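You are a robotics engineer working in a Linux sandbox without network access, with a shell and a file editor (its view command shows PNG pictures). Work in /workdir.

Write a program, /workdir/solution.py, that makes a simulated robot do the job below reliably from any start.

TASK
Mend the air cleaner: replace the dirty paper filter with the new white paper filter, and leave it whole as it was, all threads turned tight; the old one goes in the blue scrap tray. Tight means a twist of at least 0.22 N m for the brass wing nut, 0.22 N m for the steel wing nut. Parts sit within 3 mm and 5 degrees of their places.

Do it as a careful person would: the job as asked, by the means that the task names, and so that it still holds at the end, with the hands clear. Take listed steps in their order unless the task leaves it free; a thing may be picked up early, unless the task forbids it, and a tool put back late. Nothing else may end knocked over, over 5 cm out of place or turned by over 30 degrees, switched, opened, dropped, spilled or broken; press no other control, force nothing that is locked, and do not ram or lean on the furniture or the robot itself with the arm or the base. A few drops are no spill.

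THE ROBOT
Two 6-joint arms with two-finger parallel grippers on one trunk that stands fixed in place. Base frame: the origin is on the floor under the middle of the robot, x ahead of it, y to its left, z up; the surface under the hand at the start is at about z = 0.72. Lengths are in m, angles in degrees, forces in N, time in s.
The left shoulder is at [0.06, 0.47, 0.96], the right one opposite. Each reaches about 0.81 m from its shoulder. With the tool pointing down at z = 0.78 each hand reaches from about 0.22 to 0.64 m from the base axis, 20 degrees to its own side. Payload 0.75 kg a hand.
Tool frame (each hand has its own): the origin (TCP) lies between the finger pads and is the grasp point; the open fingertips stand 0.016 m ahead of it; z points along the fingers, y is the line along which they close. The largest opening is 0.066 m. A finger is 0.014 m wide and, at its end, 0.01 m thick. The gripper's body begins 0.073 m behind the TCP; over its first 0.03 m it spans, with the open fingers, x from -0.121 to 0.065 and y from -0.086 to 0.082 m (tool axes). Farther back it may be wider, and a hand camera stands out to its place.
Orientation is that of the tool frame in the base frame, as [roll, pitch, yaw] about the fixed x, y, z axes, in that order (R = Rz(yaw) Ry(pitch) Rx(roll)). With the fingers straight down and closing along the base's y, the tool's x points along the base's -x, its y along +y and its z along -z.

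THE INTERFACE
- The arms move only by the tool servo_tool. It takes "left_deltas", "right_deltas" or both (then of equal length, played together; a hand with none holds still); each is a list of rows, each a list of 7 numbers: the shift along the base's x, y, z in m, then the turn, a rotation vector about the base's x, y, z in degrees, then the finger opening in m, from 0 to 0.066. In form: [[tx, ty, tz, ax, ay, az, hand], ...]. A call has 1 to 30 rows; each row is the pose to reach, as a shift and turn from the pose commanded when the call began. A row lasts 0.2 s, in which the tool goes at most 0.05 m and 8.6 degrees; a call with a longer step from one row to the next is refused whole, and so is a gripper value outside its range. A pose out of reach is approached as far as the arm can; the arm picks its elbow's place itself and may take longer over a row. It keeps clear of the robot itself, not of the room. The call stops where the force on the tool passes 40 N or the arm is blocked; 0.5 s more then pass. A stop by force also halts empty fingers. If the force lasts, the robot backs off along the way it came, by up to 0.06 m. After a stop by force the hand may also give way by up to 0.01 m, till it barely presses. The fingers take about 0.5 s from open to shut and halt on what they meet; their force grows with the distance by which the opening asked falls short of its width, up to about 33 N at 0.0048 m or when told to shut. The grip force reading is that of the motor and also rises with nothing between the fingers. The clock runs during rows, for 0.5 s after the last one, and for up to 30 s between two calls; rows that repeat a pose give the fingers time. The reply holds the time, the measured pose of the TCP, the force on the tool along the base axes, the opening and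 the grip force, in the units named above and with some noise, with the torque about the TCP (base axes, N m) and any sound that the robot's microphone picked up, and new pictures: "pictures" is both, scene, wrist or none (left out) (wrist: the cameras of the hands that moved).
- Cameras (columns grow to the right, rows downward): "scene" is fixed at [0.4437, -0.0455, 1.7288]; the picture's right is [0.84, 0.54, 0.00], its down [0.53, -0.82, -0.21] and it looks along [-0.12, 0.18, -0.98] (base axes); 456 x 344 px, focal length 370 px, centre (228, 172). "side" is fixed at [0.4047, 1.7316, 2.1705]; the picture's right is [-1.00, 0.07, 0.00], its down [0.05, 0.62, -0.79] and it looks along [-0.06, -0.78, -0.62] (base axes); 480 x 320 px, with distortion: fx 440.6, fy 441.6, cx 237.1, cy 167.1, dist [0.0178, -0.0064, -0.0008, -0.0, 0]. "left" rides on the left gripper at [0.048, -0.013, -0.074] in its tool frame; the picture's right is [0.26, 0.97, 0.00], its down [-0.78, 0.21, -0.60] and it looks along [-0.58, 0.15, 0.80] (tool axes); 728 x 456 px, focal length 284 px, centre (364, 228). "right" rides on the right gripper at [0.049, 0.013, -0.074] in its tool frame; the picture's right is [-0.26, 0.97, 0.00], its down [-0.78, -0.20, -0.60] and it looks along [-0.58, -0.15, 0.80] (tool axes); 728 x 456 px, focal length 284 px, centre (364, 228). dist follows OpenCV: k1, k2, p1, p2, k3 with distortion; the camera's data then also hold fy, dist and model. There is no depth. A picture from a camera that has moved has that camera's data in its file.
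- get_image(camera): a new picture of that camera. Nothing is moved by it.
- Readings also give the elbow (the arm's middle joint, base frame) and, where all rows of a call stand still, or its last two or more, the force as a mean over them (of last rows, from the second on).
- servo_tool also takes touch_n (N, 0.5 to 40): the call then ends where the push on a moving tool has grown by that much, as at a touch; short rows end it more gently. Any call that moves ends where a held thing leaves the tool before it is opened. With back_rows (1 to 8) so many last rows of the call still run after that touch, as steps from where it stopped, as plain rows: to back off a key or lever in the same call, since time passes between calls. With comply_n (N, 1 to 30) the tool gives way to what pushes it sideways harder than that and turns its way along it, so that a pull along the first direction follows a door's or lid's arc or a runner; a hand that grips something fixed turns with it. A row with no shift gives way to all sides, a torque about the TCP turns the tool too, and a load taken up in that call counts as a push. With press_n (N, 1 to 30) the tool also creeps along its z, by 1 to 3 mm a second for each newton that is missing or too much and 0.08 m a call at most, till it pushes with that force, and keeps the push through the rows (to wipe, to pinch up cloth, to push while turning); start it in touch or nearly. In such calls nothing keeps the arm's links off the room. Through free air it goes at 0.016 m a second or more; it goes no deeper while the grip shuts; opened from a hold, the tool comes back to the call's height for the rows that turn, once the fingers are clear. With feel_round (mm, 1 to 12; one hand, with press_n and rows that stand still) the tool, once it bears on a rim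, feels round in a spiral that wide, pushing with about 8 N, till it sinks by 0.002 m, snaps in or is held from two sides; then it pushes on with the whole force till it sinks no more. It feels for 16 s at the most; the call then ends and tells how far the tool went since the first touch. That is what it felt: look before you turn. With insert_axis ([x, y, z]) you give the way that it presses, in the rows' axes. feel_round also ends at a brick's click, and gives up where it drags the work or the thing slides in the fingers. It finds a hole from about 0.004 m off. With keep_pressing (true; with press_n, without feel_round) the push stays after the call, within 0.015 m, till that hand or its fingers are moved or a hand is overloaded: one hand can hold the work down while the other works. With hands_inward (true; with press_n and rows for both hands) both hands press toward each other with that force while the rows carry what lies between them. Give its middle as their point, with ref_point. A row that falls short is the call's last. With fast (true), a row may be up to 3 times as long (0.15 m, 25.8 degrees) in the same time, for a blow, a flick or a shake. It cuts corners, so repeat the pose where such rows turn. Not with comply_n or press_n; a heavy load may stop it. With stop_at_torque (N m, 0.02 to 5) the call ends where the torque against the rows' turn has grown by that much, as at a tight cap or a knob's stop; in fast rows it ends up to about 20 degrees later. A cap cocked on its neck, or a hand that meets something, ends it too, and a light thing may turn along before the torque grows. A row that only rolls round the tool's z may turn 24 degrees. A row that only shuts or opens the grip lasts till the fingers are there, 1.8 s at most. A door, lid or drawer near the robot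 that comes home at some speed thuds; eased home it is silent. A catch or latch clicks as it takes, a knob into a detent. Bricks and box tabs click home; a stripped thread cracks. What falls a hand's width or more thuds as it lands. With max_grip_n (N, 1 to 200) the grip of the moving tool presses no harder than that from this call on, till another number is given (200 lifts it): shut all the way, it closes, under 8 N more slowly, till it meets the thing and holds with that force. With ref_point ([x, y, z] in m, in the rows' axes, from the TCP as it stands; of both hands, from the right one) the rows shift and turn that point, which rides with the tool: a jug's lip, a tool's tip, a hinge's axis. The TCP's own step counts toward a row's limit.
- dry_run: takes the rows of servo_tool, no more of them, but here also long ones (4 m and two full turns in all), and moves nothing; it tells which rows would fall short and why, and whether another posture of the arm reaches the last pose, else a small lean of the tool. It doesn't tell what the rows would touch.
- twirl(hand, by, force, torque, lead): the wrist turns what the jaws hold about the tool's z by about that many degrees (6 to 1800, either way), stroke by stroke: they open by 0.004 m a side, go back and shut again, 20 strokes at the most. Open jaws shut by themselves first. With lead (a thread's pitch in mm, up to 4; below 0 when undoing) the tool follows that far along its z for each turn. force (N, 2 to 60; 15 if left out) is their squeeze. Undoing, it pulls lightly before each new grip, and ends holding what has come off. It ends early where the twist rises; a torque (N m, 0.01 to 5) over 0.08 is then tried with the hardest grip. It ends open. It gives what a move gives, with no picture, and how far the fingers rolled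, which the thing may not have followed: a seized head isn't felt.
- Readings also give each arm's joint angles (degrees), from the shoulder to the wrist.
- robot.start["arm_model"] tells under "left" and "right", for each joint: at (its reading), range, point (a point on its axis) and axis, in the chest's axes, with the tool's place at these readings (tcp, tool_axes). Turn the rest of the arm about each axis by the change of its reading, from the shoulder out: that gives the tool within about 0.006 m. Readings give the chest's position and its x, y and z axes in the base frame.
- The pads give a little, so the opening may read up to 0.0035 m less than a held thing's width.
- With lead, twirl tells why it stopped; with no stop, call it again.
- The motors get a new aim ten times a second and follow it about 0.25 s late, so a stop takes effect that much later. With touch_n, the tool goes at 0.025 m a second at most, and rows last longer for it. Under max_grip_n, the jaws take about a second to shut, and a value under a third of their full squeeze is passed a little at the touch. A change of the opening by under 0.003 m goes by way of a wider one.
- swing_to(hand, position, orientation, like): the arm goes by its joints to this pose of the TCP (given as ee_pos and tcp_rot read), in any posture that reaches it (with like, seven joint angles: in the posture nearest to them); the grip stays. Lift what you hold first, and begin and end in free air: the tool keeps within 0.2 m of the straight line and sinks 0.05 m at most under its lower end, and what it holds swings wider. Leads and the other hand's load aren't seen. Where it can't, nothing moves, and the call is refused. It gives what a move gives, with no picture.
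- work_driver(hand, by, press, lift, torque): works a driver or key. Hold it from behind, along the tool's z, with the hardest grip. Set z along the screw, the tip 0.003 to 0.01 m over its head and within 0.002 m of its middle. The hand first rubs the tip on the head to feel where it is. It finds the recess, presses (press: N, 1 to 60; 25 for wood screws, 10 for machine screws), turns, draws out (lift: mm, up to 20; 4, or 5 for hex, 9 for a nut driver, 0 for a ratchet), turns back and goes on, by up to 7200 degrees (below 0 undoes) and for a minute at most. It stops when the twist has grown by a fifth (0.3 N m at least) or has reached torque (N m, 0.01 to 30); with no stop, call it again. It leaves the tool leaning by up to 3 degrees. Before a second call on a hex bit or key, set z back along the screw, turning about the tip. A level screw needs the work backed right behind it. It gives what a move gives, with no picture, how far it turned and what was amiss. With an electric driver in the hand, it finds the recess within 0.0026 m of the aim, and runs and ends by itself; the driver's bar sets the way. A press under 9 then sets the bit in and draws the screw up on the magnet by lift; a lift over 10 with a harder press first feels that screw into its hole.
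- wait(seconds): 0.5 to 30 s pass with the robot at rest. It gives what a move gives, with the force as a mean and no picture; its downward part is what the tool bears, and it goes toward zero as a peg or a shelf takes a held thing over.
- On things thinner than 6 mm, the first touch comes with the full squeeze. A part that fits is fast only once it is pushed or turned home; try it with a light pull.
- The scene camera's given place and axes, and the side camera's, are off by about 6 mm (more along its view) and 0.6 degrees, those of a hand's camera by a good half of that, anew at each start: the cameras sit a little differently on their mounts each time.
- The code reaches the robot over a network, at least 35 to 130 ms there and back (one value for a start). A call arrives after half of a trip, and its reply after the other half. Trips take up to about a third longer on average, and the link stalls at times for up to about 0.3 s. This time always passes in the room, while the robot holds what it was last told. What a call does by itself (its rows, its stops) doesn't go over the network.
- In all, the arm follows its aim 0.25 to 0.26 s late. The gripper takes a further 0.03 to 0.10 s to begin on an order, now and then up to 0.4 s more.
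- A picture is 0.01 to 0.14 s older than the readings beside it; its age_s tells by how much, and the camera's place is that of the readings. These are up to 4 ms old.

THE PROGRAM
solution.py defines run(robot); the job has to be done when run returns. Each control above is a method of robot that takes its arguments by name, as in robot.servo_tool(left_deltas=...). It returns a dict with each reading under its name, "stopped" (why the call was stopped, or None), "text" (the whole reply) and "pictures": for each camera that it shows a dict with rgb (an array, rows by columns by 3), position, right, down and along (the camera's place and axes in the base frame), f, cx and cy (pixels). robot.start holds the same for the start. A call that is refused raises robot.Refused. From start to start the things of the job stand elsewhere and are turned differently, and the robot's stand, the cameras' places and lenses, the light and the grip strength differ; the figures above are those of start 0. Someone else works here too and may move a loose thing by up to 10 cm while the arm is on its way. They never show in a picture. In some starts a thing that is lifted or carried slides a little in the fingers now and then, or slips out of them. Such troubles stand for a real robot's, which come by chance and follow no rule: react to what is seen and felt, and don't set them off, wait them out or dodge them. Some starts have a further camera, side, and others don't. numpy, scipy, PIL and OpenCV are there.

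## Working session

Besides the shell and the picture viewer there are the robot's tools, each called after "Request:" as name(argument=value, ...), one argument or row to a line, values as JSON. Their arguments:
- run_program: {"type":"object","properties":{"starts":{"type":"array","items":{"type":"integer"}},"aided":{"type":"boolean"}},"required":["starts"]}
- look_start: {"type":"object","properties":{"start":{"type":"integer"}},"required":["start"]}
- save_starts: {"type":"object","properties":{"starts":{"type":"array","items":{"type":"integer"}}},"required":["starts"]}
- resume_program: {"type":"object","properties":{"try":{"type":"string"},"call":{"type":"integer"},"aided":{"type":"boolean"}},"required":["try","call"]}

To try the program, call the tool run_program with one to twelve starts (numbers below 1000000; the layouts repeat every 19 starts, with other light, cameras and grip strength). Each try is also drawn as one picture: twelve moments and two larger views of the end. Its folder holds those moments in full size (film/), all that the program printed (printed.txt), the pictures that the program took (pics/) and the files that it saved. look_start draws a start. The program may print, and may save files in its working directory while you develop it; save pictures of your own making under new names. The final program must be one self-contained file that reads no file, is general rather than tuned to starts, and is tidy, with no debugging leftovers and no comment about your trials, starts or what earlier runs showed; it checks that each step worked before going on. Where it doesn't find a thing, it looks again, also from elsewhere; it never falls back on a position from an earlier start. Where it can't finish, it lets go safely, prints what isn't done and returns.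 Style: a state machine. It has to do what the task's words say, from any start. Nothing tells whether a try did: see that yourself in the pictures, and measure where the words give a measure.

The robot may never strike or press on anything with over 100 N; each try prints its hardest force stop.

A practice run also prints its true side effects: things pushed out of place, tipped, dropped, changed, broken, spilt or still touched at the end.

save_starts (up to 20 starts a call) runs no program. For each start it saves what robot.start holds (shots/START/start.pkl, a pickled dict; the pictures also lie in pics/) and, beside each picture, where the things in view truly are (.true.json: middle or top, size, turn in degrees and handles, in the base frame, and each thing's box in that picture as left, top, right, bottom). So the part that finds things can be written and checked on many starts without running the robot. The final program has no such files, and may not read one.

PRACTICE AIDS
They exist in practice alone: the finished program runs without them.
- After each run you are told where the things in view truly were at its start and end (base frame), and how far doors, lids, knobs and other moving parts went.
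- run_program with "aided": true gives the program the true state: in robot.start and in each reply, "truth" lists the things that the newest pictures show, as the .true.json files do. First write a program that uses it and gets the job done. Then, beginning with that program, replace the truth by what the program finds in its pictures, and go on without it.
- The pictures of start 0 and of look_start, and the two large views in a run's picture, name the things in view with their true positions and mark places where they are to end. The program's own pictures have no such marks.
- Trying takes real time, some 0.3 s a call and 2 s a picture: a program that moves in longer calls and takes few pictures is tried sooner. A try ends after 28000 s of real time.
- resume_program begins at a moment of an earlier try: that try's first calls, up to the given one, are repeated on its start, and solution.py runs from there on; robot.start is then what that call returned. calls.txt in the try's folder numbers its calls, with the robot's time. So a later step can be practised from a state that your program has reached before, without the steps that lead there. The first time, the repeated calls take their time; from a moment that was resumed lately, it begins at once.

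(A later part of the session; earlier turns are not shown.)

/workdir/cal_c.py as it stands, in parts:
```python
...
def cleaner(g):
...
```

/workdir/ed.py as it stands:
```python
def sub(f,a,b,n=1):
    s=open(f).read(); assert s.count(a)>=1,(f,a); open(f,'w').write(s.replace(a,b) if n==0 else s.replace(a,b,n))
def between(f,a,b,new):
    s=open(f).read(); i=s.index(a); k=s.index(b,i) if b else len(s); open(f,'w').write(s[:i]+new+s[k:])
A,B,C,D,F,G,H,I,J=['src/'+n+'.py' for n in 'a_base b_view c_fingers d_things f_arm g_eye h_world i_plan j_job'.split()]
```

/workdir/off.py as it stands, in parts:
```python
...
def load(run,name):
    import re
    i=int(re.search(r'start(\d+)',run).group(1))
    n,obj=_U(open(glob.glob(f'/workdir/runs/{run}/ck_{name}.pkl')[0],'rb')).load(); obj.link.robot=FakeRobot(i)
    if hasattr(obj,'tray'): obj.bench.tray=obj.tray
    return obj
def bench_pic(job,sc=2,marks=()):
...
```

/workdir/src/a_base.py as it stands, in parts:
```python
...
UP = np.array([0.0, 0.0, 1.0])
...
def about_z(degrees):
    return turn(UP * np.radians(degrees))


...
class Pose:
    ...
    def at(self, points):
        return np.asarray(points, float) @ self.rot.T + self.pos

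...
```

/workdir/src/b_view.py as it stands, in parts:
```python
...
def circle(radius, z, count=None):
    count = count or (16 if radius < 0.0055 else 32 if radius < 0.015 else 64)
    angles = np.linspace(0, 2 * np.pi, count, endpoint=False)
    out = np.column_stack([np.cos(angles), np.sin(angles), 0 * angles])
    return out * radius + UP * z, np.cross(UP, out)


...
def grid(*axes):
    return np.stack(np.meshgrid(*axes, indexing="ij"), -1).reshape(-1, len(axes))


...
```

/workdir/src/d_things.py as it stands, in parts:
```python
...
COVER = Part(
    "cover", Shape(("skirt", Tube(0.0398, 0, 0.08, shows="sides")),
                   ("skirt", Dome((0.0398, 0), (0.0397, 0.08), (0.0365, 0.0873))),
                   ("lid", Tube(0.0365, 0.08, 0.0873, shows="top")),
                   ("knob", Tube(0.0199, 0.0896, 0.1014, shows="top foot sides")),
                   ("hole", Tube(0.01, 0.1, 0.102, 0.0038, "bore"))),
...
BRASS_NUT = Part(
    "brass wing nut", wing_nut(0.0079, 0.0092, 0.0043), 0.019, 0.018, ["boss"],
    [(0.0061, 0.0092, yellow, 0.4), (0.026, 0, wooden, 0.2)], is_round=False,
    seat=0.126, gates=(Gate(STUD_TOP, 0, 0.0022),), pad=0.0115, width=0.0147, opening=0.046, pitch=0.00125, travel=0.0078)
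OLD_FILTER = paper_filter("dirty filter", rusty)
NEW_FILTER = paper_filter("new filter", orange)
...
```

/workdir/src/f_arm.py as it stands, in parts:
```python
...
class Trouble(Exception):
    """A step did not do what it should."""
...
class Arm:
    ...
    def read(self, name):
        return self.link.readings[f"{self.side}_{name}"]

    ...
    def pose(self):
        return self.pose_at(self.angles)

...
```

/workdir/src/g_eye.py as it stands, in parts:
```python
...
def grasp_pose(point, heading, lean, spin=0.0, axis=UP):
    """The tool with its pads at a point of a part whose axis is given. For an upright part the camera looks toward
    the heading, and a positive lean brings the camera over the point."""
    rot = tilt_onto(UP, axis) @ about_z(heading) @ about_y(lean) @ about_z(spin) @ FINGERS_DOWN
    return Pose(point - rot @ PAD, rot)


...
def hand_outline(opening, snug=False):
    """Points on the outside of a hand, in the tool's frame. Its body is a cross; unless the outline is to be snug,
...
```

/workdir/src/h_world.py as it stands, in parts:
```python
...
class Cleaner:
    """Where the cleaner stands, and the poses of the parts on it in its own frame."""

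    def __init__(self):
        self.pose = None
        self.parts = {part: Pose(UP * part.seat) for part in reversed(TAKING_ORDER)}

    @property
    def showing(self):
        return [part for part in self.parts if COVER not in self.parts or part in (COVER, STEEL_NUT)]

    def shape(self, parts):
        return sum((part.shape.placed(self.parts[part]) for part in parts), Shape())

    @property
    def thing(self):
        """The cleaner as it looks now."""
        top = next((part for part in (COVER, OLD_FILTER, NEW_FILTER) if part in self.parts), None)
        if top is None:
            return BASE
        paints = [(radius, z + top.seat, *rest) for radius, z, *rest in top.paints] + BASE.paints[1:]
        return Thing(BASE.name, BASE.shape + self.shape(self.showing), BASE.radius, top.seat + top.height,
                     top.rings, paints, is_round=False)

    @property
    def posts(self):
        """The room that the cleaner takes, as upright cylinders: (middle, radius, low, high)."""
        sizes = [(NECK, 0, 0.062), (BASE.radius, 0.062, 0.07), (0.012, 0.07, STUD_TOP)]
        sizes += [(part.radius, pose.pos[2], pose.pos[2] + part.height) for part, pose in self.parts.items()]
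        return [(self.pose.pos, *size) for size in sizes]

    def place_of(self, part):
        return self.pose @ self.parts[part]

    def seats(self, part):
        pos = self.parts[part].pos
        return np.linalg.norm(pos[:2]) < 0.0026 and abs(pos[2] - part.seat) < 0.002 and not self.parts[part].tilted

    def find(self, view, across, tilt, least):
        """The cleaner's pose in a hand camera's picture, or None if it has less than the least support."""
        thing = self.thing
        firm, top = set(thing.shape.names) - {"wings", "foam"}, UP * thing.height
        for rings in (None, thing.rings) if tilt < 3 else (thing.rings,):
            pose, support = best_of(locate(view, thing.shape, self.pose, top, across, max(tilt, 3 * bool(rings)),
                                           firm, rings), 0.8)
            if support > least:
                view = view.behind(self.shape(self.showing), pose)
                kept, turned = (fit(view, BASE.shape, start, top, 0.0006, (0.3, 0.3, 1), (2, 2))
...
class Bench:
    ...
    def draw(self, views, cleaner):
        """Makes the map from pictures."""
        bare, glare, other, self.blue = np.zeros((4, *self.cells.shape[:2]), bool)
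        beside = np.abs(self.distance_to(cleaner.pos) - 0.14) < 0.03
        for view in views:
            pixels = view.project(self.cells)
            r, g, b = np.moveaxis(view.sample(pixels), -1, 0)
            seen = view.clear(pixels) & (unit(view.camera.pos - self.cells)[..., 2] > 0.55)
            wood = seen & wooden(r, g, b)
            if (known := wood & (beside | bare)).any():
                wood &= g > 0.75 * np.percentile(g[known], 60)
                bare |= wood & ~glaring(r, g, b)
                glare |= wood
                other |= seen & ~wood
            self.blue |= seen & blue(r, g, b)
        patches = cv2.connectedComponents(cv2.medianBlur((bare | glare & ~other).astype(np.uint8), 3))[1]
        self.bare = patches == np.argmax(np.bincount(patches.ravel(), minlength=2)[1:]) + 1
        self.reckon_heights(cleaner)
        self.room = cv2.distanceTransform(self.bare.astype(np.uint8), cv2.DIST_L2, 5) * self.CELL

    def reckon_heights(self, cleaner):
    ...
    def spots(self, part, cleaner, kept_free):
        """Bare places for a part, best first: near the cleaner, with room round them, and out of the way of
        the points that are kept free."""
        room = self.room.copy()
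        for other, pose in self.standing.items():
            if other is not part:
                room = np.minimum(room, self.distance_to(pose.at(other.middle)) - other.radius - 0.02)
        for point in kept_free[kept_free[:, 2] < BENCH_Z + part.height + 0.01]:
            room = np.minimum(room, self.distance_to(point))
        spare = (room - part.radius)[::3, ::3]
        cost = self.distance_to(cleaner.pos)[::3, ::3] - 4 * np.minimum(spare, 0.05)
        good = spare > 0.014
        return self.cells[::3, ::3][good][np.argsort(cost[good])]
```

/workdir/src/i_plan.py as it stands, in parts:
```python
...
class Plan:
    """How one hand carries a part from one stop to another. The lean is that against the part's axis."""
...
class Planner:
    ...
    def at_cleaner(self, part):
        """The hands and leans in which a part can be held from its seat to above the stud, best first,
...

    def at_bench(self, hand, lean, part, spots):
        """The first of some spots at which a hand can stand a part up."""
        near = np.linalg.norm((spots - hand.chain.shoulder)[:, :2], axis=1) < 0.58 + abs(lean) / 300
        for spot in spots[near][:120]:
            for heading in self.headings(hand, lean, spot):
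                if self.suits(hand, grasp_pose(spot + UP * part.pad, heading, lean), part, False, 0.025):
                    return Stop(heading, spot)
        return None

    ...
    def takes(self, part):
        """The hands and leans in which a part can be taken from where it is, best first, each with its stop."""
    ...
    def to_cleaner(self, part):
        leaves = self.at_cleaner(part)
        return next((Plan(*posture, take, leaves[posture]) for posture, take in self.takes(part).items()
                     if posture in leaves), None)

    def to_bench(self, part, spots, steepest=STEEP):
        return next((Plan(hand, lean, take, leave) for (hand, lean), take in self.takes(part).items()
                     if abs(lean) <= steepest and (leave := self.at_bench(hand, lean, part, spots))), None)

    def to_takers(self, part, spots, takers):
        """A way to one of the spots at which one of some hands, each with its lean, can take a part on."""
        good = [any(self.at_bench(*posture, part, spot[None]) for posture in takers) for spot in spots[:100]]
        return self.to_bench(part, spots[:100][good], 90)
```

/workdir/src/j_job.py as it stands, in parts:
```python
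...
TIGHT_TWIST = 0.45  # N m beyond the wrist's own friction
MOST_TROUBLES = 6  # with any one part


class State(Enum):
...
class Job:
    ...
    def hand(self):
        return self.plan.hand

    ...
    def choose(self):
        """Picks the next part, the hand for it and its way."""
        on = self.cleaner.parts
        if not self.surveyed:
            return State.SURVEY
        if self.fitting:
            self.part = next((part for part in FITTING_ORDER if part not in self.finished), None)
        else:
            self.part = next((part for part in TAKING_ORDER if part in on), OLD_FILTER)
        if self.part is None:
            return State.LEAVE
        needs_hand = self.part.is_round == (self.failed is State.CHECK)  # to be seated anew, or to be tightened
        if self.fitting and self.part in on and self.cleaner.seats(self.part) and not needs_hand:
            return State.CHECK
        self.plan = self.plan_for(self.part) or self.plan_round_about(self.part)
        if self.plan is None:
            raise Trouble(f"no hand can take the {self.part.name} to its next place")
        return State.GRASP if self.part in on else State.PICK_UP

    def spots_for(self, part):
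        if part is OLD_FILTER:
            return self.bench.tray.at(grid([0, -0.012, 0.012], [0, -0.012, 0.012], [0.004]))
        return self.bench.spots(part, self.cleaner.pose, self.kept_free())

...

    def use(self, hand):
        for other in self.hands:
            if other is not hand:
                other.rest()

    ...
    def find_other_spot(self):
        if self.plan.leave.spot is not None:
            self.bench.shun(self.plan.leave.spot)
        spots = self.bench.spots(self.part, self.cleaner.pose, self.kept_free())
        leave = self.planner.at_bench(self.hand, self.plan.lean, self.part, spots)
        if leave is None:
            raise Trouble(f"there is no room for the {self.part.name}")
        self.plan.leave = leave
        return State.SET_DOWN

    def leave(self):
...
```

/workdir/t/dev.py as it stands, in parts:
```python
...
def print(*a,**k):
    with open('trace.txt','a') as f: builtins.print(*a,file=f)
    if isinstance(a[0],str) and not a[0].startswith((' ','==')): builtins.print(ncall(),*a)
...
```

View /workdir/tmp/a.png

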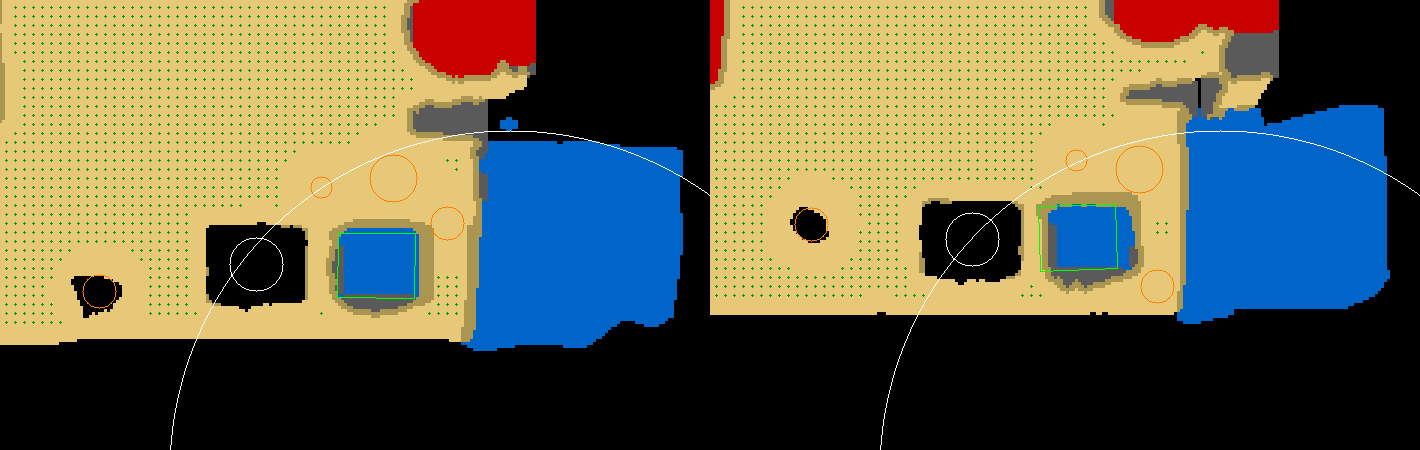

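```bash
cd /workdir; cat > /tmp/e.py <<'EOF'
from ed import *
sub(J,'''        self.plan = self.plan_for(self.part) or self.plan_round_about(self.part)
        if self.plan is None:
            raise Trouble(f"no hand can take the {self.part.name} to its next place")
        return State.GRASP if self.part in on else State.PICK_UP
''','''        for kept_free in (self.kept_free(), NO_POINTS):
            if plan := self.plan_for(self.part, kept_free) or self.plan_round_about(self.part, kept_free):
                self.plan = plan
                return State.GRASP if self.part in on else State.PICK_UP
        raise Trouble(f"no hand can take the {self.part.name} to its next place")
''')
between(J,"    def spots_for(self","    def use(self",'''    @property
    def tray_spots(self):
        return self.bench.tray.at(grid([0, -0.012, 0.012], [0, -0.012, 0.012], [0.004]))

    def plan_for(self, part, kept_free):
        """The direct way for a part, if there is one."""
        if part is NEW_FILTER or self.fitting:
            return self.planner.to_cleaner(part)
        if part is OLD_FILTER:
            return self.planner.to_bench(part, self.tray_spots)
        return self.planner.to_bench(part, self.bench.spots(part, self.cleaner.pose, kept_free))

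    def plan_round_about(self, part, kept_free):
        """A way to a spot from which the other hand, or the same in another posture, can take a part on."""
        takers = list(self.planner.at_cleaner(part))
        if part is OLD_FILTER:
            takers = [(hand, lean) for hand in self.hands for lean in (20, 30, 0)
                      if self.planner.at_bench(hand, lean, part, self.tray_spots)]
        return self.planner.to_takers(part, self.bench.spots(part, self.cleaner.pose, kept_free), takers)

    def kept_free(self):
        """Points that will be needed for the parts that have the least choice of places."""
        points = NO_POINTS
        for part in (OLD_FILTER, NEW_FILTER, BRASS_NUT):
            plan = part not in self.finished and part is not self.part and self.plan_for(part, points)
            for stop in (plan.take, plan.leave) if plan else ():
                if stop.spot is not None:
                    tool = grasp_pose(stop.spot + UP * part.pad, stop.heading, plan.lean)
                    points = np.vstack([points, tool.at(hand_outline(part.opening)),
                                        stop.spot + circle(part.radius + 0.02, 0, 16)[0]])
        return points

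''')
sub(J,"MOST_TROUBLES = 6  # with any one part\n","MOST_TROUBLES = 6  # with any one part\nNO_POINTS = np.zeros((0, 3))\n")
sub(J,'''        spots = self.bench.spots(self.part, self.cleaner.pose, self.kept_free())
        leave = self.planner.at_bench(self.hand, self.plan.lean, self.part, spots)
        if leave is None:
            raise Trouble(f"there is no room for the {self.part.name}")
        self.plan.leave = leave
        return State.SET_DOWN
''','''        for kept_free in (self.kept_free(), NO_POINTS):
            spots = self.bench.spots(self.part, self.cleaner.pose, kept_free)
            if leave := self.planner.at_bench(self.hand, self.plan.lean, self.part, spots):
                self.plan.leave = leave
                return State.SET_DOWN
        raise Trouble(f"there is no room for the {self.part.name}")
''')
sub(I,"def at_bench(self, hand, lean, part, spots):","def at_bench(self, hand, lean, part, spots, margin=0.012):")
sub(I,"part, False, 0.025):","part, False, margin):")
sub(I,'''        return next((Plan(hand, lean, take, leave) for (hand, lean), take in self.takes(part).items()
                     if abs(lean) <= steepest and (leave := self.at_bench(hand, lean, part, spots))), None)''',
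'''        takes = self.takes(part)
        return next((Plan(hand, lean, take, leave) for margin in (0.024, 0.012) for (hand, lean), take in takes.items()
                     if abs(lean) <= steepest and (leave := self.at_bench(hand, lean, part, spots, margin))), None)''')
sub(I,"self.at_bench(*posture, part, spot[None])","self.at_bench(*posture, part, spot[None], 0.02)")
EOF
python3 /tmp/e.py; python3 t/seq.py 0 029 030 031 039; (for s in 1 2 3; do python3 t/seq.py $s 03[09]_start{70,32,63,25} | sort; done) > tmp/s1.txt & (for s in 1 2 3; do for r in 039_start71 030_start33 029_start14 030_start25 030_start32 031_start44; do python3 t/seq.py $s $r; done; done) > tmp/s2.txt; wait; cat tmp/s1.txt tmp/s2.txt
```

```text
17 start74 6s 10 st:l-4>0.55,0.15 co:l20>0.55,0.31 fo:l20>0.42,0.34 br:l-4>0.45,0.16 di:r20>T ne:l20>C br:l-4>C fo:l20>C co:l20>C st:l-4>C
15 start72 7s 10 st:l0>0.39,0.24 co:l20>0.60,0.40 fo:l20>0.55,0.30 br:l0>0.55,0.21 di:l35>T ne:l20>C br:l0>C fo:l20>C co:l20>C st:l0>C
14 start71 9s 6 st:r0>0.57,-0.33 co:r46>0.40,0.12 fo:r20>0.66,-0.27 br:r0>0.57,-0.20 di:r20>T STUCK new filter
13 start70 7s 10 st:r0>0.43,-0.20 co:l46>0.54,0.06 fo:r20>0.58,-0.33 br:r0>0.30,0.04 di:r20>T ne:l35>C br:r0>C fo:r20>C co:l46>C st:r0>C
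9 start66 8s 10 st:l0>0.51,0.28 co:l20>0.57,0.40 fo:l20>0.63,0.25 br:l0>0.54,0.18 di:l20>T ne:l20>C br:l0>C fo:l20>C co:l20>C st:l0>C
6 start63 6s 10 st:r0>0.54,-0.26 co:r20>0.49,-0.36 fo:r20>0.64,-0.24 br:r0>0.54,-0.15 di:r20>T ne:l28>C br:r0>C fo:r20>C co:r20>C st:r0>C
1 start58 5s 10 st:l0>0.39,0.27 co:l20>0.51,0.31 fo:l20>0.40,-0.00 br:l0>0.40,0.15 di:l20>T ne:l20>C br:l0>C fo:l20>C co:l20>C st:l0>C
0 start57 6s 10 st:l0>0.52,0.15 co:l20>0.57,0.27 fo:l20>0.51,0.39 br:l0>0.37,0.21 di:r28>T ne:l20>C br:l0>C fo:l20>C co:l20>C st:l0>C
5 start43 5s 10 st:l0>0.46,0.27 co:l20>0.58,0.31 fo:l20>0.46,0.39 br:l0>0.49,0.15 di:l20>T ne:l20>C br:l0>C fo:l20>C co:l20>C st:l0>C
4 start42 5s 10 st:l0>0.45,0.21 co:l20>0.54,0.31 fo:l20>0.60,0.15 br:l0>0.49,0.10 di:r20>T ne:l20>C br:l0>C fo:l20>C co:l20>C st:l0>C
2 start40 6s 10 st:l0>0.42,0.27 co:l20>0.48,0.03 fo:l20>0.54,0.22 br:l0>0.30,0.25 di:l28>T ne:l20>C br:l0>C fo:l20>C co:l20>C st:l0>C
13 start70 6s 10 st:r0>0.43,-0.20 co:l46>0.54,0.06 fo:r20>0.58,-0.33 br:r0>0.30,0.04 di:r20>T ne:l35>C br:r0>C fo:r20>C co:l46>C st:r0>C
6 start63 8s 10 st:r0>0.54,-0.26 co:r20>0.64,-0.24 fo:r20>0.37,-0.36 br:r0>0.49,-0.36 di:r20>T ne:l28>C br:r0>C fo:r20>C co:r20>C st:r0>C
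13 start70 6s 10 st:r0>0.43,-0.20 co:l46>0.54,0.06 fo:r20>0.58,-0.33 br:r0>0.30,0.04 di:r20>T ne:l35>C br:r0>C fo:r20>C co:l46>C st:r0>C
6 start63 5s 10 st:r0>0.54,-0.26 co:r20>0.64,-0.24 fo:r20>0.49,-0.36 br:r0>0.52,-0.15 di:r20>T ne:l28>C br:r0>C fo:r20>C co:r20>C st:r0>C
13 start70 7s 10 st:r0>0.30,-0.03 co:l46>0.55,0.04 fo:r20>0.58,-0.33 br:r0>0.28,0.06 di:r20>T ne:l35>C br:r0>C fo:r20>C co:l46>C st:r0>C
6 start63 6s 10 st:r0>0.54,-0.26 co:r20>0.64,-0.24 fo:r20>0.49,-0.36 br:r0>0.52,-0.15 di:r20>T ne:l28>C br:r0>C fo:r20>C co:r20>C st:r0>C
14 start71 5s 10 st:r0>0.57,-0.33 co:r46>0.40,0.12 fo:r20>0.66,-0.27 br:r0>0.57,-0.20 di:r20>T ne:l40>C br:r0>C fo:r20>C co:r46>C st:r0>C
14 start33 5s 10 st:r0>0.57,-0.33 co:r20>0.55,-0.80 fo:r20>0.66,-0.29 br:r0>0.57,-0.20 di:r20>T ne:l35>C br:r0>C fo:r20>C co:r20>C st:r0>C
6 start25 6s 10 st:r0>0.54,-0.26 co:r20>0.64,-0.26 fo:r20>0.49,-0.36 br:r0>0.52,-0.15 di:r20>T ne:l28>C br:r0>C fo:r20>C co:r20>C st:r0>C
13 start32 5s 10 st:r0>0.30,-0.05 co:r20>0.48,-0.48 fo:r20>0.55,-0.35 br:r0>0.28,0.06 di:r20>T ne:l35>C br:r0>C fo:r20>C co:r20>C st:r0>C
6 start44 5s 10 st:r0>0.54,-0.26 co:r20>0.49,-0.36 fo:r20>0.64,-0.24 br:r0>0.54,-0.15 di:r20>T ne:l28>C br:r0>C fo:r20>C co:r20>C st:r0>C
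14 start71 7s 6 st:r0>0.57,-0.33 co:r46>0.40,0.12 fo:r20>0.64,-0.29 br:r0>0.57,-0.20 di:r20>T STUCK new filter
14 start33 5s 10 st:r0>0.57,-0.33 co:r20>0.55,-0.80 fo:r20>0.37,0.09 br:r0>0.57,-0.20 di:r20>T ne:l35>C br:r0>C fo:r20>C co:r20>C st:r0>C
6 start25 5s 10 st:r0>0.54,-0.26 co:r20>0.51,-0.35 fo:r20>0.63,-0.18 br:r0>0.52,-0.15 di:r20>T ne:l28>C br:r0>C fo:r20>C co:r20>C st:r0>C
13 start32 5s 10 st:r0>0.30,-0.05 co:r20>0.48,-0.48 fo:r20>0.55,-0.35 br:r0>0.28,0.06 di:r20>T ne:l35>C br:r0>C fo:r20>C co:r20>C st:r0>C
6 start44 6s 10 st:r0>0.54,-0.26 co:r20>0.51,-0.35 fo:r20>0.63,-0.18 br:r0>0.52,-0.15 di:r20>T ne:l28>C br:r0>C fo:r20>C co:r20>C st:r0>C
14 start71 6s 6 st:r0>0.57,-0.33 co:r46>0.40,0.10 fo:r20>0.66,-0.27 br:r0>0.57,-0.20 di:r20>T STUCK new filter
14 start33 6s 10 st:r0>0.57,-0.33 co:r20>0.55,-0.80 fo:r20>0.37,0.07 br:r0>0.57,-0.20 di:r20>T ne:l35>C br:r-2>C fo:r20>C co:r20>C st:r0>C
6 start25 7s 10 st:r0>0.54,-0.26 co:r20>0.51,-0.36 fo:r20>0.34,0.10 br:r0>0.52,-0.15 di:r20>T ne:l28>C br:r0>C fo:r20>C co:r20>C st:r0>C
13 start32 6s 10 st:r0>0.30,-0.05 co:r20>0.48,-0.48 fo:r20>0.55,-0.35 br:r0>0.28,0.06 di:r20>T ne:l35>C br:r0>C fo:r20>C co:r20>C st:r0>C
6 start44 6s 10 st:r0>0.54,-0.26 co:r20>0.51,-0.36 fo:r20>0.34,0.10 br:r0>0.54,-0.15 di:r20>T ne:l28>C br:r0>C fo:r20>C co:r20>C st:r0>CTraceback (most recent call last):
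  File "/workdir/t/seq.py", line 26, in <module>
    t=time.time(); o=sim(j,0); print(lay,run[4:],f'{time.time()-t:.0f}s',len(o),' '.join(o),flush=True)
                     ~~~^^^^^
  File "/workdir/t/seq.py", line 7, in sim
    try: s=j.choose()
           ~~~~~~~~^^
  File "<string>", line 1545, in choose
AttributeError: 'Job' object has no attribute 'surveyed'. Did you mean: 'survey'?
Traceback (most recent call last):
  File "/workdir/t/seq.py", line 26, in <module>
    t=time.time(); o=sim(j,0); print(lay,run[4:],f'{time.time()-t:.0f}s',len(o),' '.join(o),flush=True)
                     ~~~^^^^^
  File "/workdir/t/seq.py", line 7, in sim
    try: s=j.choose()
           ~~~~~~~~^^
  File "<string>", line 1545, in choose
AttributeError: 'Job' object has no attribute 'surveyed'. Did you mean: 'survey'?
Traceback (most recent call last):
  File "/workdir/t/seq.py", line 26, in <module>
    t=time.time(); o=sim(j,0); print(lay,run[4:],f'{time.time()-t:.0f}s',len(o),' '.join(o),flush=True)
                     ~~~^^^^^
  File "/workdir/t/seq.py", line 7, in sim
    try: s=j.choose()
           ~~~~~~~~^^
  File "<string>", line 1545, in choose
AttributeError: 'Job' object has no attribute 'surveyed'. Did you mean: 'survey'?
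```

```bash
cd /workdir; cat > t/p71.py <<'EOF'
import sys; A=sys.argv[1:]; sys.argv=['',0]
exec(open('/workdir/t/seq.py').read())
run='039_start71'
f=sorted(glob.glob(f'runs/{run}/ck_*CHOOSE.pkl'),key=lambda s:int(s.split('ck_')[1].split('_')[0]))[0]
j=load(run,f.split('ck_')[1][:-4]); j.bench.reckon_heights(j.cleaner.pose)
for _ in range(2):
    j.choose(); p,part=j.plan,j.part; kf=j.kept_free(); print(part.name,p.leave.spot,len(kf),j.plan_for(part,kf) is not None)
    q=j.plan_for(NEW_FILTER,NO_POINTS); print(q.hand.side,q.lean,q.take)
    sp=j.bench.spots(part,j.cleaner.pose,kf)
    j.cleaner.parts.pop(part); j.bench.standing[part]=Pose(p.leave.spot,about_z(p.leave.heading))
print([(h.side,l) for h,l in j.planner.at_cleaner(NEW_FILTER)],[(h.side,l) for h,l in j.planner.takes(NEW_FILTER)],[(h.side,l) for h,l in j.planner.at_cleaner(COVER)])
h=j.hands[1]
cv2.imwrite('tmp/a.png',bench_pic(j,3,[(s,0.002,(0,160,0)) for s in sp]+[(p,0.001,(255,0,255)) for p in kf if p[2]<0.832]+[(h.chain.shoulder,0.57,(255,255,255))]))
EOF
python3 t/p71.py
```

```text
steel wing nut [ 0.565 -0.335  0.72 ] 510 True
left 35 Stop(heading=122.93096975205799, spot=array([0.4727, 0.2115, 0.72  ]), slanting=False)
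cover [0.4   0.115 0.72 ] 510 True
left 35 Stop(heading=122.93096975205799, spot=array([0.4727, 0.2115, 0.72  ]), slanting=False)
[('right', 20), ('right', 28), ('right', 35), ('right', 40)] [('left', 20), ('left', 0), ('left', 30), ('left', -20), ('left', -35)] [('right', 20), ('right', 46), ('left', 46)]
```

View /workdir/tmp/a.png

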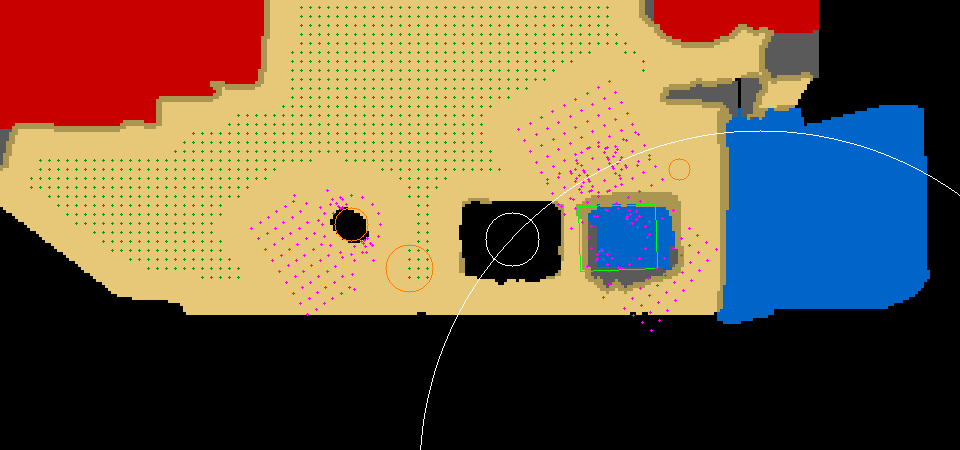

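```bash
cd /workdir; cat > /tmp/e.py <<'EOF'
from ed import *
sub(J,'''                if stop.spot is not None:
                    tool = grasp_pose(stop.spot + UP * part.pad, stop.heading, plan.lean)
                    points = np.vstack([points, tool.at(hand_outline(part.opening)),
                                        stop.spot + circle(part.radius + 0.02, 0, 16)[0]])
''','''                spot = self.cleaner.pose.pos + UP * part.seat if stop.spot is None else stop.spot
                tool = grasp_pose(spot + UP * part.pad, stop.heading, plan.lean)
                points = np.vstack([points, tool.at(hand_outline(part.opening)), spot + circle(part.radius + 0.02, 0, 16)[0]])
''')
sub(H,"BENCH_Z + part.height + 0.01]","BENCH_Z + part.height + 0.018]")
sub(H,"self.room = cv2.distanceTransform(self.bare.astype(np.uint8), cv2.DIST_L2, 5) * self.CELL","self.room = cv2.distanceTransform(np.pad(self.bare, 1).astype(np.uint8), cv2.DIST_L2, 5)[1:-1, 1:-1] * self.CELL")
sub('t/seq.py',"j.bench.reckon_heights(j.cleaner.pose)","j.bench.reckon_heights(j.cleaner.pose); j.surveyed=True; j.failed=State.SURVEY; j.bench.room = cv2.distanceTransform(np.pad(j.bench.bare, 1).astype(np.uint8), cv2.DIST_L2, 5)[1:-1, 1:-1] * 0.005")
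EOF
python3 /tmp/e.py; (python3 t/seq.py 0 029 030 031 039;for s in 1 2 3; do for r in 039_start63 039_start70; do python3 t/seq.py $s $r; done; done ) > tmp/s1.txt & (for s in 1 2 3; do for r in 039_start71 030_start33 029_start14 030_start25 031_start44 039_start74; do python3 t/seq.py $s $r; done; done) > tmp/s2.txt; wait; cat tmp/s1.txt; sort tmp/s2.txt
```

```text
17 start74 8s 10 st:l-4>0.55,0.15 co:l20>0.55,0.31 fo:l20>0.42,0.34 br:l-4>0.45,0.16 di:r20>T ne:l20>C br:l-4>C fo:l20>C co:l20>C st:l-4>C
15 start72 7s 10 st:l0>0.39,0.24 co:l20>0.67,0.36 fo:l20>0.54,0.42 br:l0>0.57,0.21 di:l35>T ne:l20>C br:l0>C fo:l20>C co:l20>C st:l0>C
14 start71 7s 10 st:r0>0.57,-0.33 co:r46>0.75,-0.27 fo:r20>0.37,0.09 br:r0>0.57,-0.20 di:r20>T ne:l35>C br:r0>C fo:r20>C co:r46>C st:r0>C
13 start70 7s 10 st:r0>0.43,-0.20 co:l46>0.57,0.03 fo:r20>0.58,-0.33 br:r0>0.30,0.04 di:r20>T ne:l35>C br:r0>C fo:r20>C co:l46>C st:r0>C
9 start66 5s 10 st:l0>0.51,0.28 co:l20>0.58,0.39 fo:l20>0.64,0.24 br:l0>0.54,0.18 di:l20>T ne:l20>C br:l0>C fo:l20>C co:l20>C st:l0>C
6 start63 5s 10 st:r0>0.54,-0.26 co:r20>0.49,-0.36 fo:r20>0.64,-0.24 br:r0>0.54,-0.15 di:r20>T ne:l28>C br:r0>C fo:r20>C co:r20>C st:r0>C
1 start58 6s 10 st:l0>0.39,0.27 co:l20>0.51,0.31 fo:l20>0.40,-0.00 br:l0>0.40,0.15 di:l20>T ne:l20>C br:l0>C fo:l20>C co:l20>C st:l0>C
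0 start57 6s 10 st:l0>0.52,0.15 co:l20>0.57,0.27 fo:l20>0.51,0.39 br:l0>0.37,0.21 di:r28>T ne:l20>C br:l0>C fo:l20>C co:l20>C st:l0>C
5 start43 5s 10 st:l0>0.46,0.27 co:l20>0.58,0.31 fo:l20>0.46,0.39 br:l0>0.49,0.15 di:l20>T ne:l20>C br:l0>C fo:l20>C co:l20>C st:l0>C
4 start42 7s 10 st:l0>0.45,0.21 co:l20>0.54,0.31 fo:l20>0.60,0.15 br:l0>0.49,0.10 di:r20>T ne:l20>C br:l0>C fo:l20>C co:l20>C st:l0>C
2 start40 9s 10 st:l0>0.42,0.27 co:l20>0.48,0.03 fo:l20>0.54,0.22 br:l0>0.30,0.25 di:l28>T ne:l20>C br:l0>C fo:l20>C co:l20>C st:l0>C
6 start63 9s 10 st:r0>0.54,-0.26 co:r20>0.64,-0.24 fo:r20>0.49,-0.36 br:r0>0.52,-0.15 di:r20>T ne:l28>C br:r0>C fo:r20>C co:r20>C st:r0>C
13 start70 10s 10 st:r0>0.43,-0.20 co:l46>0.57,0.03 fo:r20>0.58,-0.33 br:r0>0.30,0.04 di:r20>T ne:l35>C br:r0>C fo:r20>C co:l46>C st:r0>C
6 start63 8s 10 st:r0>0.54,-0.26 co:r20>0.51,-0.35 fo:r20>0.63,-0.18 br:r0>0.52,-0.15 di:r20>T ne:l28>C br:r0>C fo:r20>C co:r20>C st:r0>C
13 start70 8s 10 st:r0>0.43,-0.20 co:l46>0.57,0.03 fo:r20>0.58,-0.33 br:r0>0.30,0.04 di:r20>T ne:l35>C br:r0>C fo:r20>C co:l46>C st:r0>C
6 start63 7s 10 st:r0>0.54,-0.26 co:r20>0.49,-0.36 fo:r20>0.34,0.10 br:r0>0.52,-0.15 di:r20>T ne:l28>C br:r0>C fo:r20>C co:r20>C st:r0>C
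13 start70 10s 10 st:r0>0.30,-0.03 co:l46>0.57,0.03 fo:r20>0.58,-0.33 br:r0>0.28,0.06 di:r20>T ne:l35>C br:r0>C fo:r20>C co:l46>C st:r0>C
14 start14 7s 10 st:r0>0.58,-0.30 co:l46>0.60,0.03 fo:r20>0.37,0.07 br:r0>0.57,-0.20 di:r20>T ne:l35>C br:r-2>C fo:r20>C co:l46>C st:r0>C
14 start14 7s 10 st:r0>0.58,-0.30 co:l46>0.60,0.04 fo:r20>0.37,0.09 br:r0>0.57,-0.20 di:r20>T ne:l35>C br:r0>C fo:r20>C co:l46>C st:r0>C
14 start14 8s 10 st:r0>0.58,-0.30 co:l46>0.60,0.04 fo:r20>0.49,-0.36 br:r0>0.57,-0.20 di:r20>T ne:l35>C br:r0>C fo:r20>C co:l46>C st:r0>C
14 start33 6s 10 st:r0>0.57,-0.33 co:l46>0.60,0.03 fo:r20>0.37,0.09 br:r0>0.57,-0.20 di:r20>T ne:l35>C br:r0>C fo:r20>C co:l46>C st:r0>C
14 start33 7s 10 st:r0>0.57,-0.33 co:l46>0.60,0.03 fo:r20>0.37,0.07 br:r0>0.57,-0.20 di:r20>T ne:l35>C br:r-2>C fo:r20>C co:l46>C st:r0>C
14 start33 9s 10 st:r0>0.57,-0.33 co:l46>0.60,0.03 fo:r20>0.66,-0.29 br:r0>0.57,-0.20 di:r20>T ne:l35>C br:r0>C fo:r20>C co:l46>C st:r0>C
14 start71 7s 10 st:r0>0.57,-0.33 co:r46>0.75,-0.27 fo:r20>0.37,0.07 br:r0>0.57,-0.20 di:r20>T ne:l35>C br:r-2>C fo:r20>C co:r46>C st:r0>C
14 start71 7s 10 st:r0>0.57,-0.33 co:r46>0.75,-0.27 fo:r20>0.37,0.09 br:r0>0.57,-0.20 di:r20>T ne:l35>C br:r0>C fo:r20>C co:r46>C st:r0>C
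14 start71 7s 10 st:r0>0.57,-0.33 co:r46>0.75,-0.27 fo:r20>0.64,-0.29 br:r0>0.57,-0.20 di:r20>T ne:l35>C br:r0>C fo:r20>C co:r46>C st:r0>C
17 start74 6s 10 st:r-4>0.54,-0.23 co:r20>0.48,-0.32 fo:r20>0.64,-0.20 br:r-4>0.54,-0.12 di:r20>T ne:l20>C br:r-4>C fo:r20>C co:r20>C st:r-4>C
17 start74 7s 10 st:l-4>0.55,0.15 co:l20>0.60,0.27 fo:l20>0.46,0.28 br:l-4>0.42,0.15 di:r20>T ne:l20>C br:l-4>C fo:l20>C co:l20>C st:l-4>C
17 start74 9s 10 st:r-4>0.54,-0.23 co:r20>0.48,-0.32 fo:r20>0.63,-0.20 br:r-4>0.54,-0.12 di:r20>T ne:l20>C br:r-4>C fo:r20>C co:r20>C st:r-4>C
6 start25 5s 10 st:r0>0.54,-0.26 co:r20>0.64,-0.26 fo:r20>0.49,-0.36 br:r0>0.52,-0.15 di:r20>T ne:l28>C br:r0>C fo:r20>C co:r20>C st:r0>C
6 start25 8s 10 st:r0>0.54,-0.26 co:r20>0.51,-0.35 fo:r20>0.63,-0.18 br:r0>0.52,-0.15 di:r20>T ne:l28>C br:r0>C fo:r20>C co:r20>C st:r0>C
6 start25 8s 10 st:r0>0.54,-0.26 co:r20>0.51,-0.36 fo:r20>0.34,0.10 br:r0>0.52,-0.15 di:r20>T ne:l28>C br:r0>C fo:r20>C co:r20>C st:r0>C
6 start44 6s 10 st:r0>0.54,-0.26 co:r20>0.49,-0.36 fo:r20>0.64,-0.24 br:r0>0.54,-0.15 di:r20>T ne:l28>C br:r0>C fo:r20>C co:r20>C st:r0>C
6 start44 6s 10 st:r0>0.54,-0.26 co:r20>0.51,-0.36 fo:r20>0.34,0.10 br:r0>0.54,-0.15 di:r20>T ne:l28>C br:r0>C fo:r20>C co:r20>C st:r0>C
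6 start44 8s 10 st:r0>0.54,-0.26 co:r20>0.51,-0.35 fo:r20>0.63,-0.18 br:r0>0.52,-0.15 di:r20>T ne:l28>C br:r0>C fo:r20>C co:r20>C st:r0>C
```

```bash
cd /workdir; ls; cat mk.sh; wc -l src/*.py; cat t/dev.py | head -120
```

```text
__pycache__
cal_c.py
cal_d.py
cal_f.py
cal_n.py
cal_n2.py
cal_n3.py
cal_s.py
chk1.py
chk2.py
dev2.py
devh.py
devlib.py
ed.py
fin.py
holdt.py
id1.py
id2.py
id3.py
kin.py
lagh.py
lagstat.py
lagv.py
lagw.py
last.sh
lg.py
mk.sh
mont.py
off.py
old
ov.py
pics
res.sh
runs
shots
show.py
solution.py
src
start0
t
tmp
topv.py
tq.sh
tr.sh
trayt.py
vdev.py
vv.py
x.py
#!/bin/bash
# usage: mk.sh tail.py
cd /workdir; cat src/*.py devh.py "$@" > solution.py; python3 -m py_compile solution.py && echo built
   90 src/a_base.py
  319 src/b_view.py
   52 src/c_fingers.py
  243 src/d_things.py
  249 src/f_arm.py
  117 src/g_eye.py
  214 src/h_world.py
  123 src/i_plan.py
  523 src/j_job.py
 1930 total
# ---- tracing
_T0=time.time(); _JOB=[None]
import builtins
def print(*a,**k):
    with open('trace.txt','a') as f: builtins.print(*a,file=f)
    if isinstance(a[0],str) and not a[0].startswith((' ','==')): builtins.print(ncall(),*a)
def _mm(v): return np.round(np.asarray(v)*1000,1)
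TN={'steel wing nut':'steel','brass wing nut':'brass','cover':'cover','foam sleeve':'foam','dirty filter':'dirty','new filter':'white'}
def tline(L,names=None):
    b=truth(L,'cleaner base'); out=[]
    for k,n in TN.items():
        t=truth(L,n)
        if t and (names is None or k in names):
            c=np.array(t['centre']); rel=b is not None and np.linalg.norm(c[:2]-b['centre'][:2])<0.03
            out.append(f"{n}{'@' if rel else ' '}{np.round((c[:2]-(b['centre'][:2] if rel else 0))*1000).astype(int)} z{round((t['foot_top_z'][0]-0.72)*1000)} t{t.get('tilt')}"+(f" y{t.get('yaw')}" if 'nut' in k else ''))
    if b and 'truth' in L.readings: out.append(f"base {b['centre'][:2]} y{b['yaw']}")
    return ' | '.join(out)
def _wrap(cls,name,after):
    f=getattr(cls,name)
    def g(self,*a,**k):
        n=ncall(); t=time.process_time()
        try: r=f(self,*a,**k)
        except Trouble:
            after(self,'TROUBLE',n,a,k); raise
        after(self,r,n,a,k); return r
    setattr(cls,name,g)
_fit=fit; _SUP=[]
def fit(*a,**k):
    r=_fit(*a,**k); _SUP.append(round(r[1],2)); return r
def _sups():
    s=list(_SUP); _SUP.clear(); return ' '.join(map(str,s if len(s)<12 else s[:4]+['..',len(s),'..']+s[-5:]))
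_look=Hand.look; _VIEWS=[]
def _look2(self):
    v=_look(self); self._n=ncall(); return v
Hand.look=_look2
def _seth(self,view):
    n=len(_SUP); _sh0(self,view); best=max(_SUP[n:]); _SUP[n:]=[f'H{best}/{len(_SUP)-n}']
_sh0=Hand.see_hold; Hand.see_hold=_seth
def _sep(self,*a):
    n=len(_SUP); r=_sp0(self,*a); best=max(_SUP[n:]); _SUP[n:]=[f'{a[2].name[0]}{best}'+('' if r else '!')]; return r
_sp0=Cleaner.see_part; Cleaner.see_part=_sep
def _rec(h,items): 
    _VIEWS.append((h._n,h.side,h.pose.pos,h.pose.rot,h.mount.pos,h.mount.rot,h.read('width'),items)); pickle.dump(_VIEWS,open('views.pkl','wb'))
def _it(t,P): return (_named(t),P.pos,P.rot)
def _insp(c,r,n,a,k):
    h=a[0]
    print(f" {ncall()} inspect {'ok' if isinstance(r,View) else r} site {_mm(c.pose.pos)} y{c.pose.yaw:.1f} sag {np.degrees(h.sag).round(1)}",' '.join(f"{p.name[:5]}{_mm(c.parts[p].pos)}" for p in c.showing),
      (f"HELD {_mm((c.pose.inverse()@h.held).pos)} tilt {_mm(c.pose.rot.T@h.held.axis*0.0573)[:2]} hold {_mm(h.hold.pos)}" if h.part else ''),_sups())
    if 'truth' in h.link.readings: print('        T',tline(h.link))
    _rec(h,[_it(BASE,c.pose)]+[_it(p,c.place_of(p)) for p in c.showing]+([_it(h.part,h.held)] if h.part else []))
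_wrap(Cleaner,'inspect',_insp)
def _sob(j,r,n,a,k):
    print(f" {ncall()} bench {r if r=='TROUBLE' else (_mm(r.pos),round(r.yaw))}",'' if r=='TROUBLE' or not r.tilted else r.axis.round(2),_sups(),'T',tline(j.link,[j.part.name])); _rec(j.hand,[] if r=='TROUBLE' else [_it(j.part,r)])
_wrap(Job,'see_on_bench',_sob)
def _sh(h,r,n,a,k):
    if r=='TROUBLE' or not a[0].screen.pieces:
        print(f" {ncall()} hold {r or ''} {_mm(h.hold.pos)} ax {np.degrees(h.hold.axis[:2]).round(1)} w {h.read('width')}",_sups(),'T',tline(h.link,[h.part.name])); _rec(h,[_it(h.part,h.held)])
_wrap(Hand,'see_hold',_sh)
_wrap(Arm,'trim',lambda s,r,n,a,k: print(f" {ncall()} trim {ncall()-n} rounds left {_mm(s.steps_to(a[0],a[1])[1])}"))
_wrap(Arm,'slide',lambda s,r,n,a,k: print(f" {ncall()} slide {r} off {_mm(s.pose.pos-a[0].pos)} F {s.read('contact_force')}"+(f" h {_JOB[0].height*1000:.1f}" if s.part else '')))
_wrap(Arm,'dip',lambda s,r,n,a,k: print(f" {ncall()} dip F {s.read('contact_force')} h {_JOB[0].height*1000:.1f} at {_mm((_JOB[0].cleaner.pose.inverse()@s.pose).at(a[0]))}"))
_wrap(Arm,'grip',lambda s,r,n,a,k: print(f" {ncall()} grip {a} w {s.read('width')} f {s.read('gripper_force')}"))
_wrap(Job,'turn_to',lambda j,r,n,a,k: print(f" {ncall()} turn {r} roll {j.hand.angles[5]:.1f} tw {j.hand.twist:.2f} w {j.hand.read('width')} at {_mm(j.hand.pose.pos-j.cleaner.pose.pos)} F {j.hand.read('contact_force')}"))
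def _cr(j,r,n,a,k): print(f" {ncall()} creep {r} idle {a[0]:.2f}",[(round(-o[j.hand.side+'_joint angles'][6]*j.hand.outward,1),o[j.hand.side+'_moment'][2]) for _,_,o in LOG[n-CALL0[0]:] if o])
_wrap(Job,'creep',_cr)
_wrap(Cleaner,'bears',lambda s,r,n,a,k: print(f' {ncall()} bears {a[1].name} {r}',_mm(s.parts[a[1]].pos-UP*a[1].seat) if r is True else '',_sups()))
_wrap(Job,'search',lambda s,r,n,a,k: print(f' {ncall()} search {a[0].name}',r if r=='TROUBLE' else (_mm(r.pos),r.axis.round(2),round(r.yaw)),_sups(),'T',tline(s.link,[a[0].name])))
_lf=loose_fits
def loose_fits(v,part,point,reach):
    h=next(h for h in _JOB[0].hands if not h.resting); _SUP.clear(); R=[]
    for r in _lf(v,part,point,reach):
        R.append(r)
        if r[1]>0.86: break
    r,s=best_of(R); print(f' {ncall()} loose {h.side} at {_mm(point)}',r and (_mm(r.pos),r.axis.round(2)),_sups()); _rec(h,[_it(part,r)] if r else []); return R
def _sc(c,r,n,a,k):
    m=len(_SUP); P=c.parts[a[2]]; print(f' {ncall()} crooked {a[2].name} {r} {_mm(P.pos)} ax {P.axis.round(2)}',_sups())
_wrap(Cleaner,'see_crooked',_sc)
def _tb(name):
    f=getattr(Job,name)
    def g(self):
        try: return f(self)
        except Trouble: raise
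        except Exception:
            import traceback; print('BUG '+traceback.format_exc()); raise
    setattr(Job,name,g)
for _s in State:
    if _s is not State.END: _tb(_s.name.lower())
_step=Job.step
def _step2(self):
    _JOB[0]=self; tag=f"{ncall()}_{self.state.name}"
    print(f"== {ncall()} {self.state.name} {self.part.name if self.part else ''} sim {self.link.readings['time_s']:.0f} real {time.time()-_T0:.0f}",flush=True)
    if self.first_scene: self.first_scene._slopes={}
    if self.state not in (State.LEAVE,): ckpt(tag,self)
    was=self.state; _step(self)
    if was is State.CHOOSE and self.plan: p=self.plan; print('   plan',p.hand.side,'lean',p.lean,'take',round(wrap(p.take.heading)),p.take.spot,'slanting'*p.take.slanting,'leave',round(wrap(p.leave.heading)),p.leave.spot)
    savelog()
Job.step=_step2
_ft=find_tray
def find_tray(*a):
    r=_ft(*a); print(f' {ncall()} tray',_mm(a[1].pos),r and _mm(r.pos)); return r
def resume(robot,run,name,stop=None):
    job=restore(robot,run,name)
    while job.state is not State.END and not (stop and stop(job)): job.step()
```

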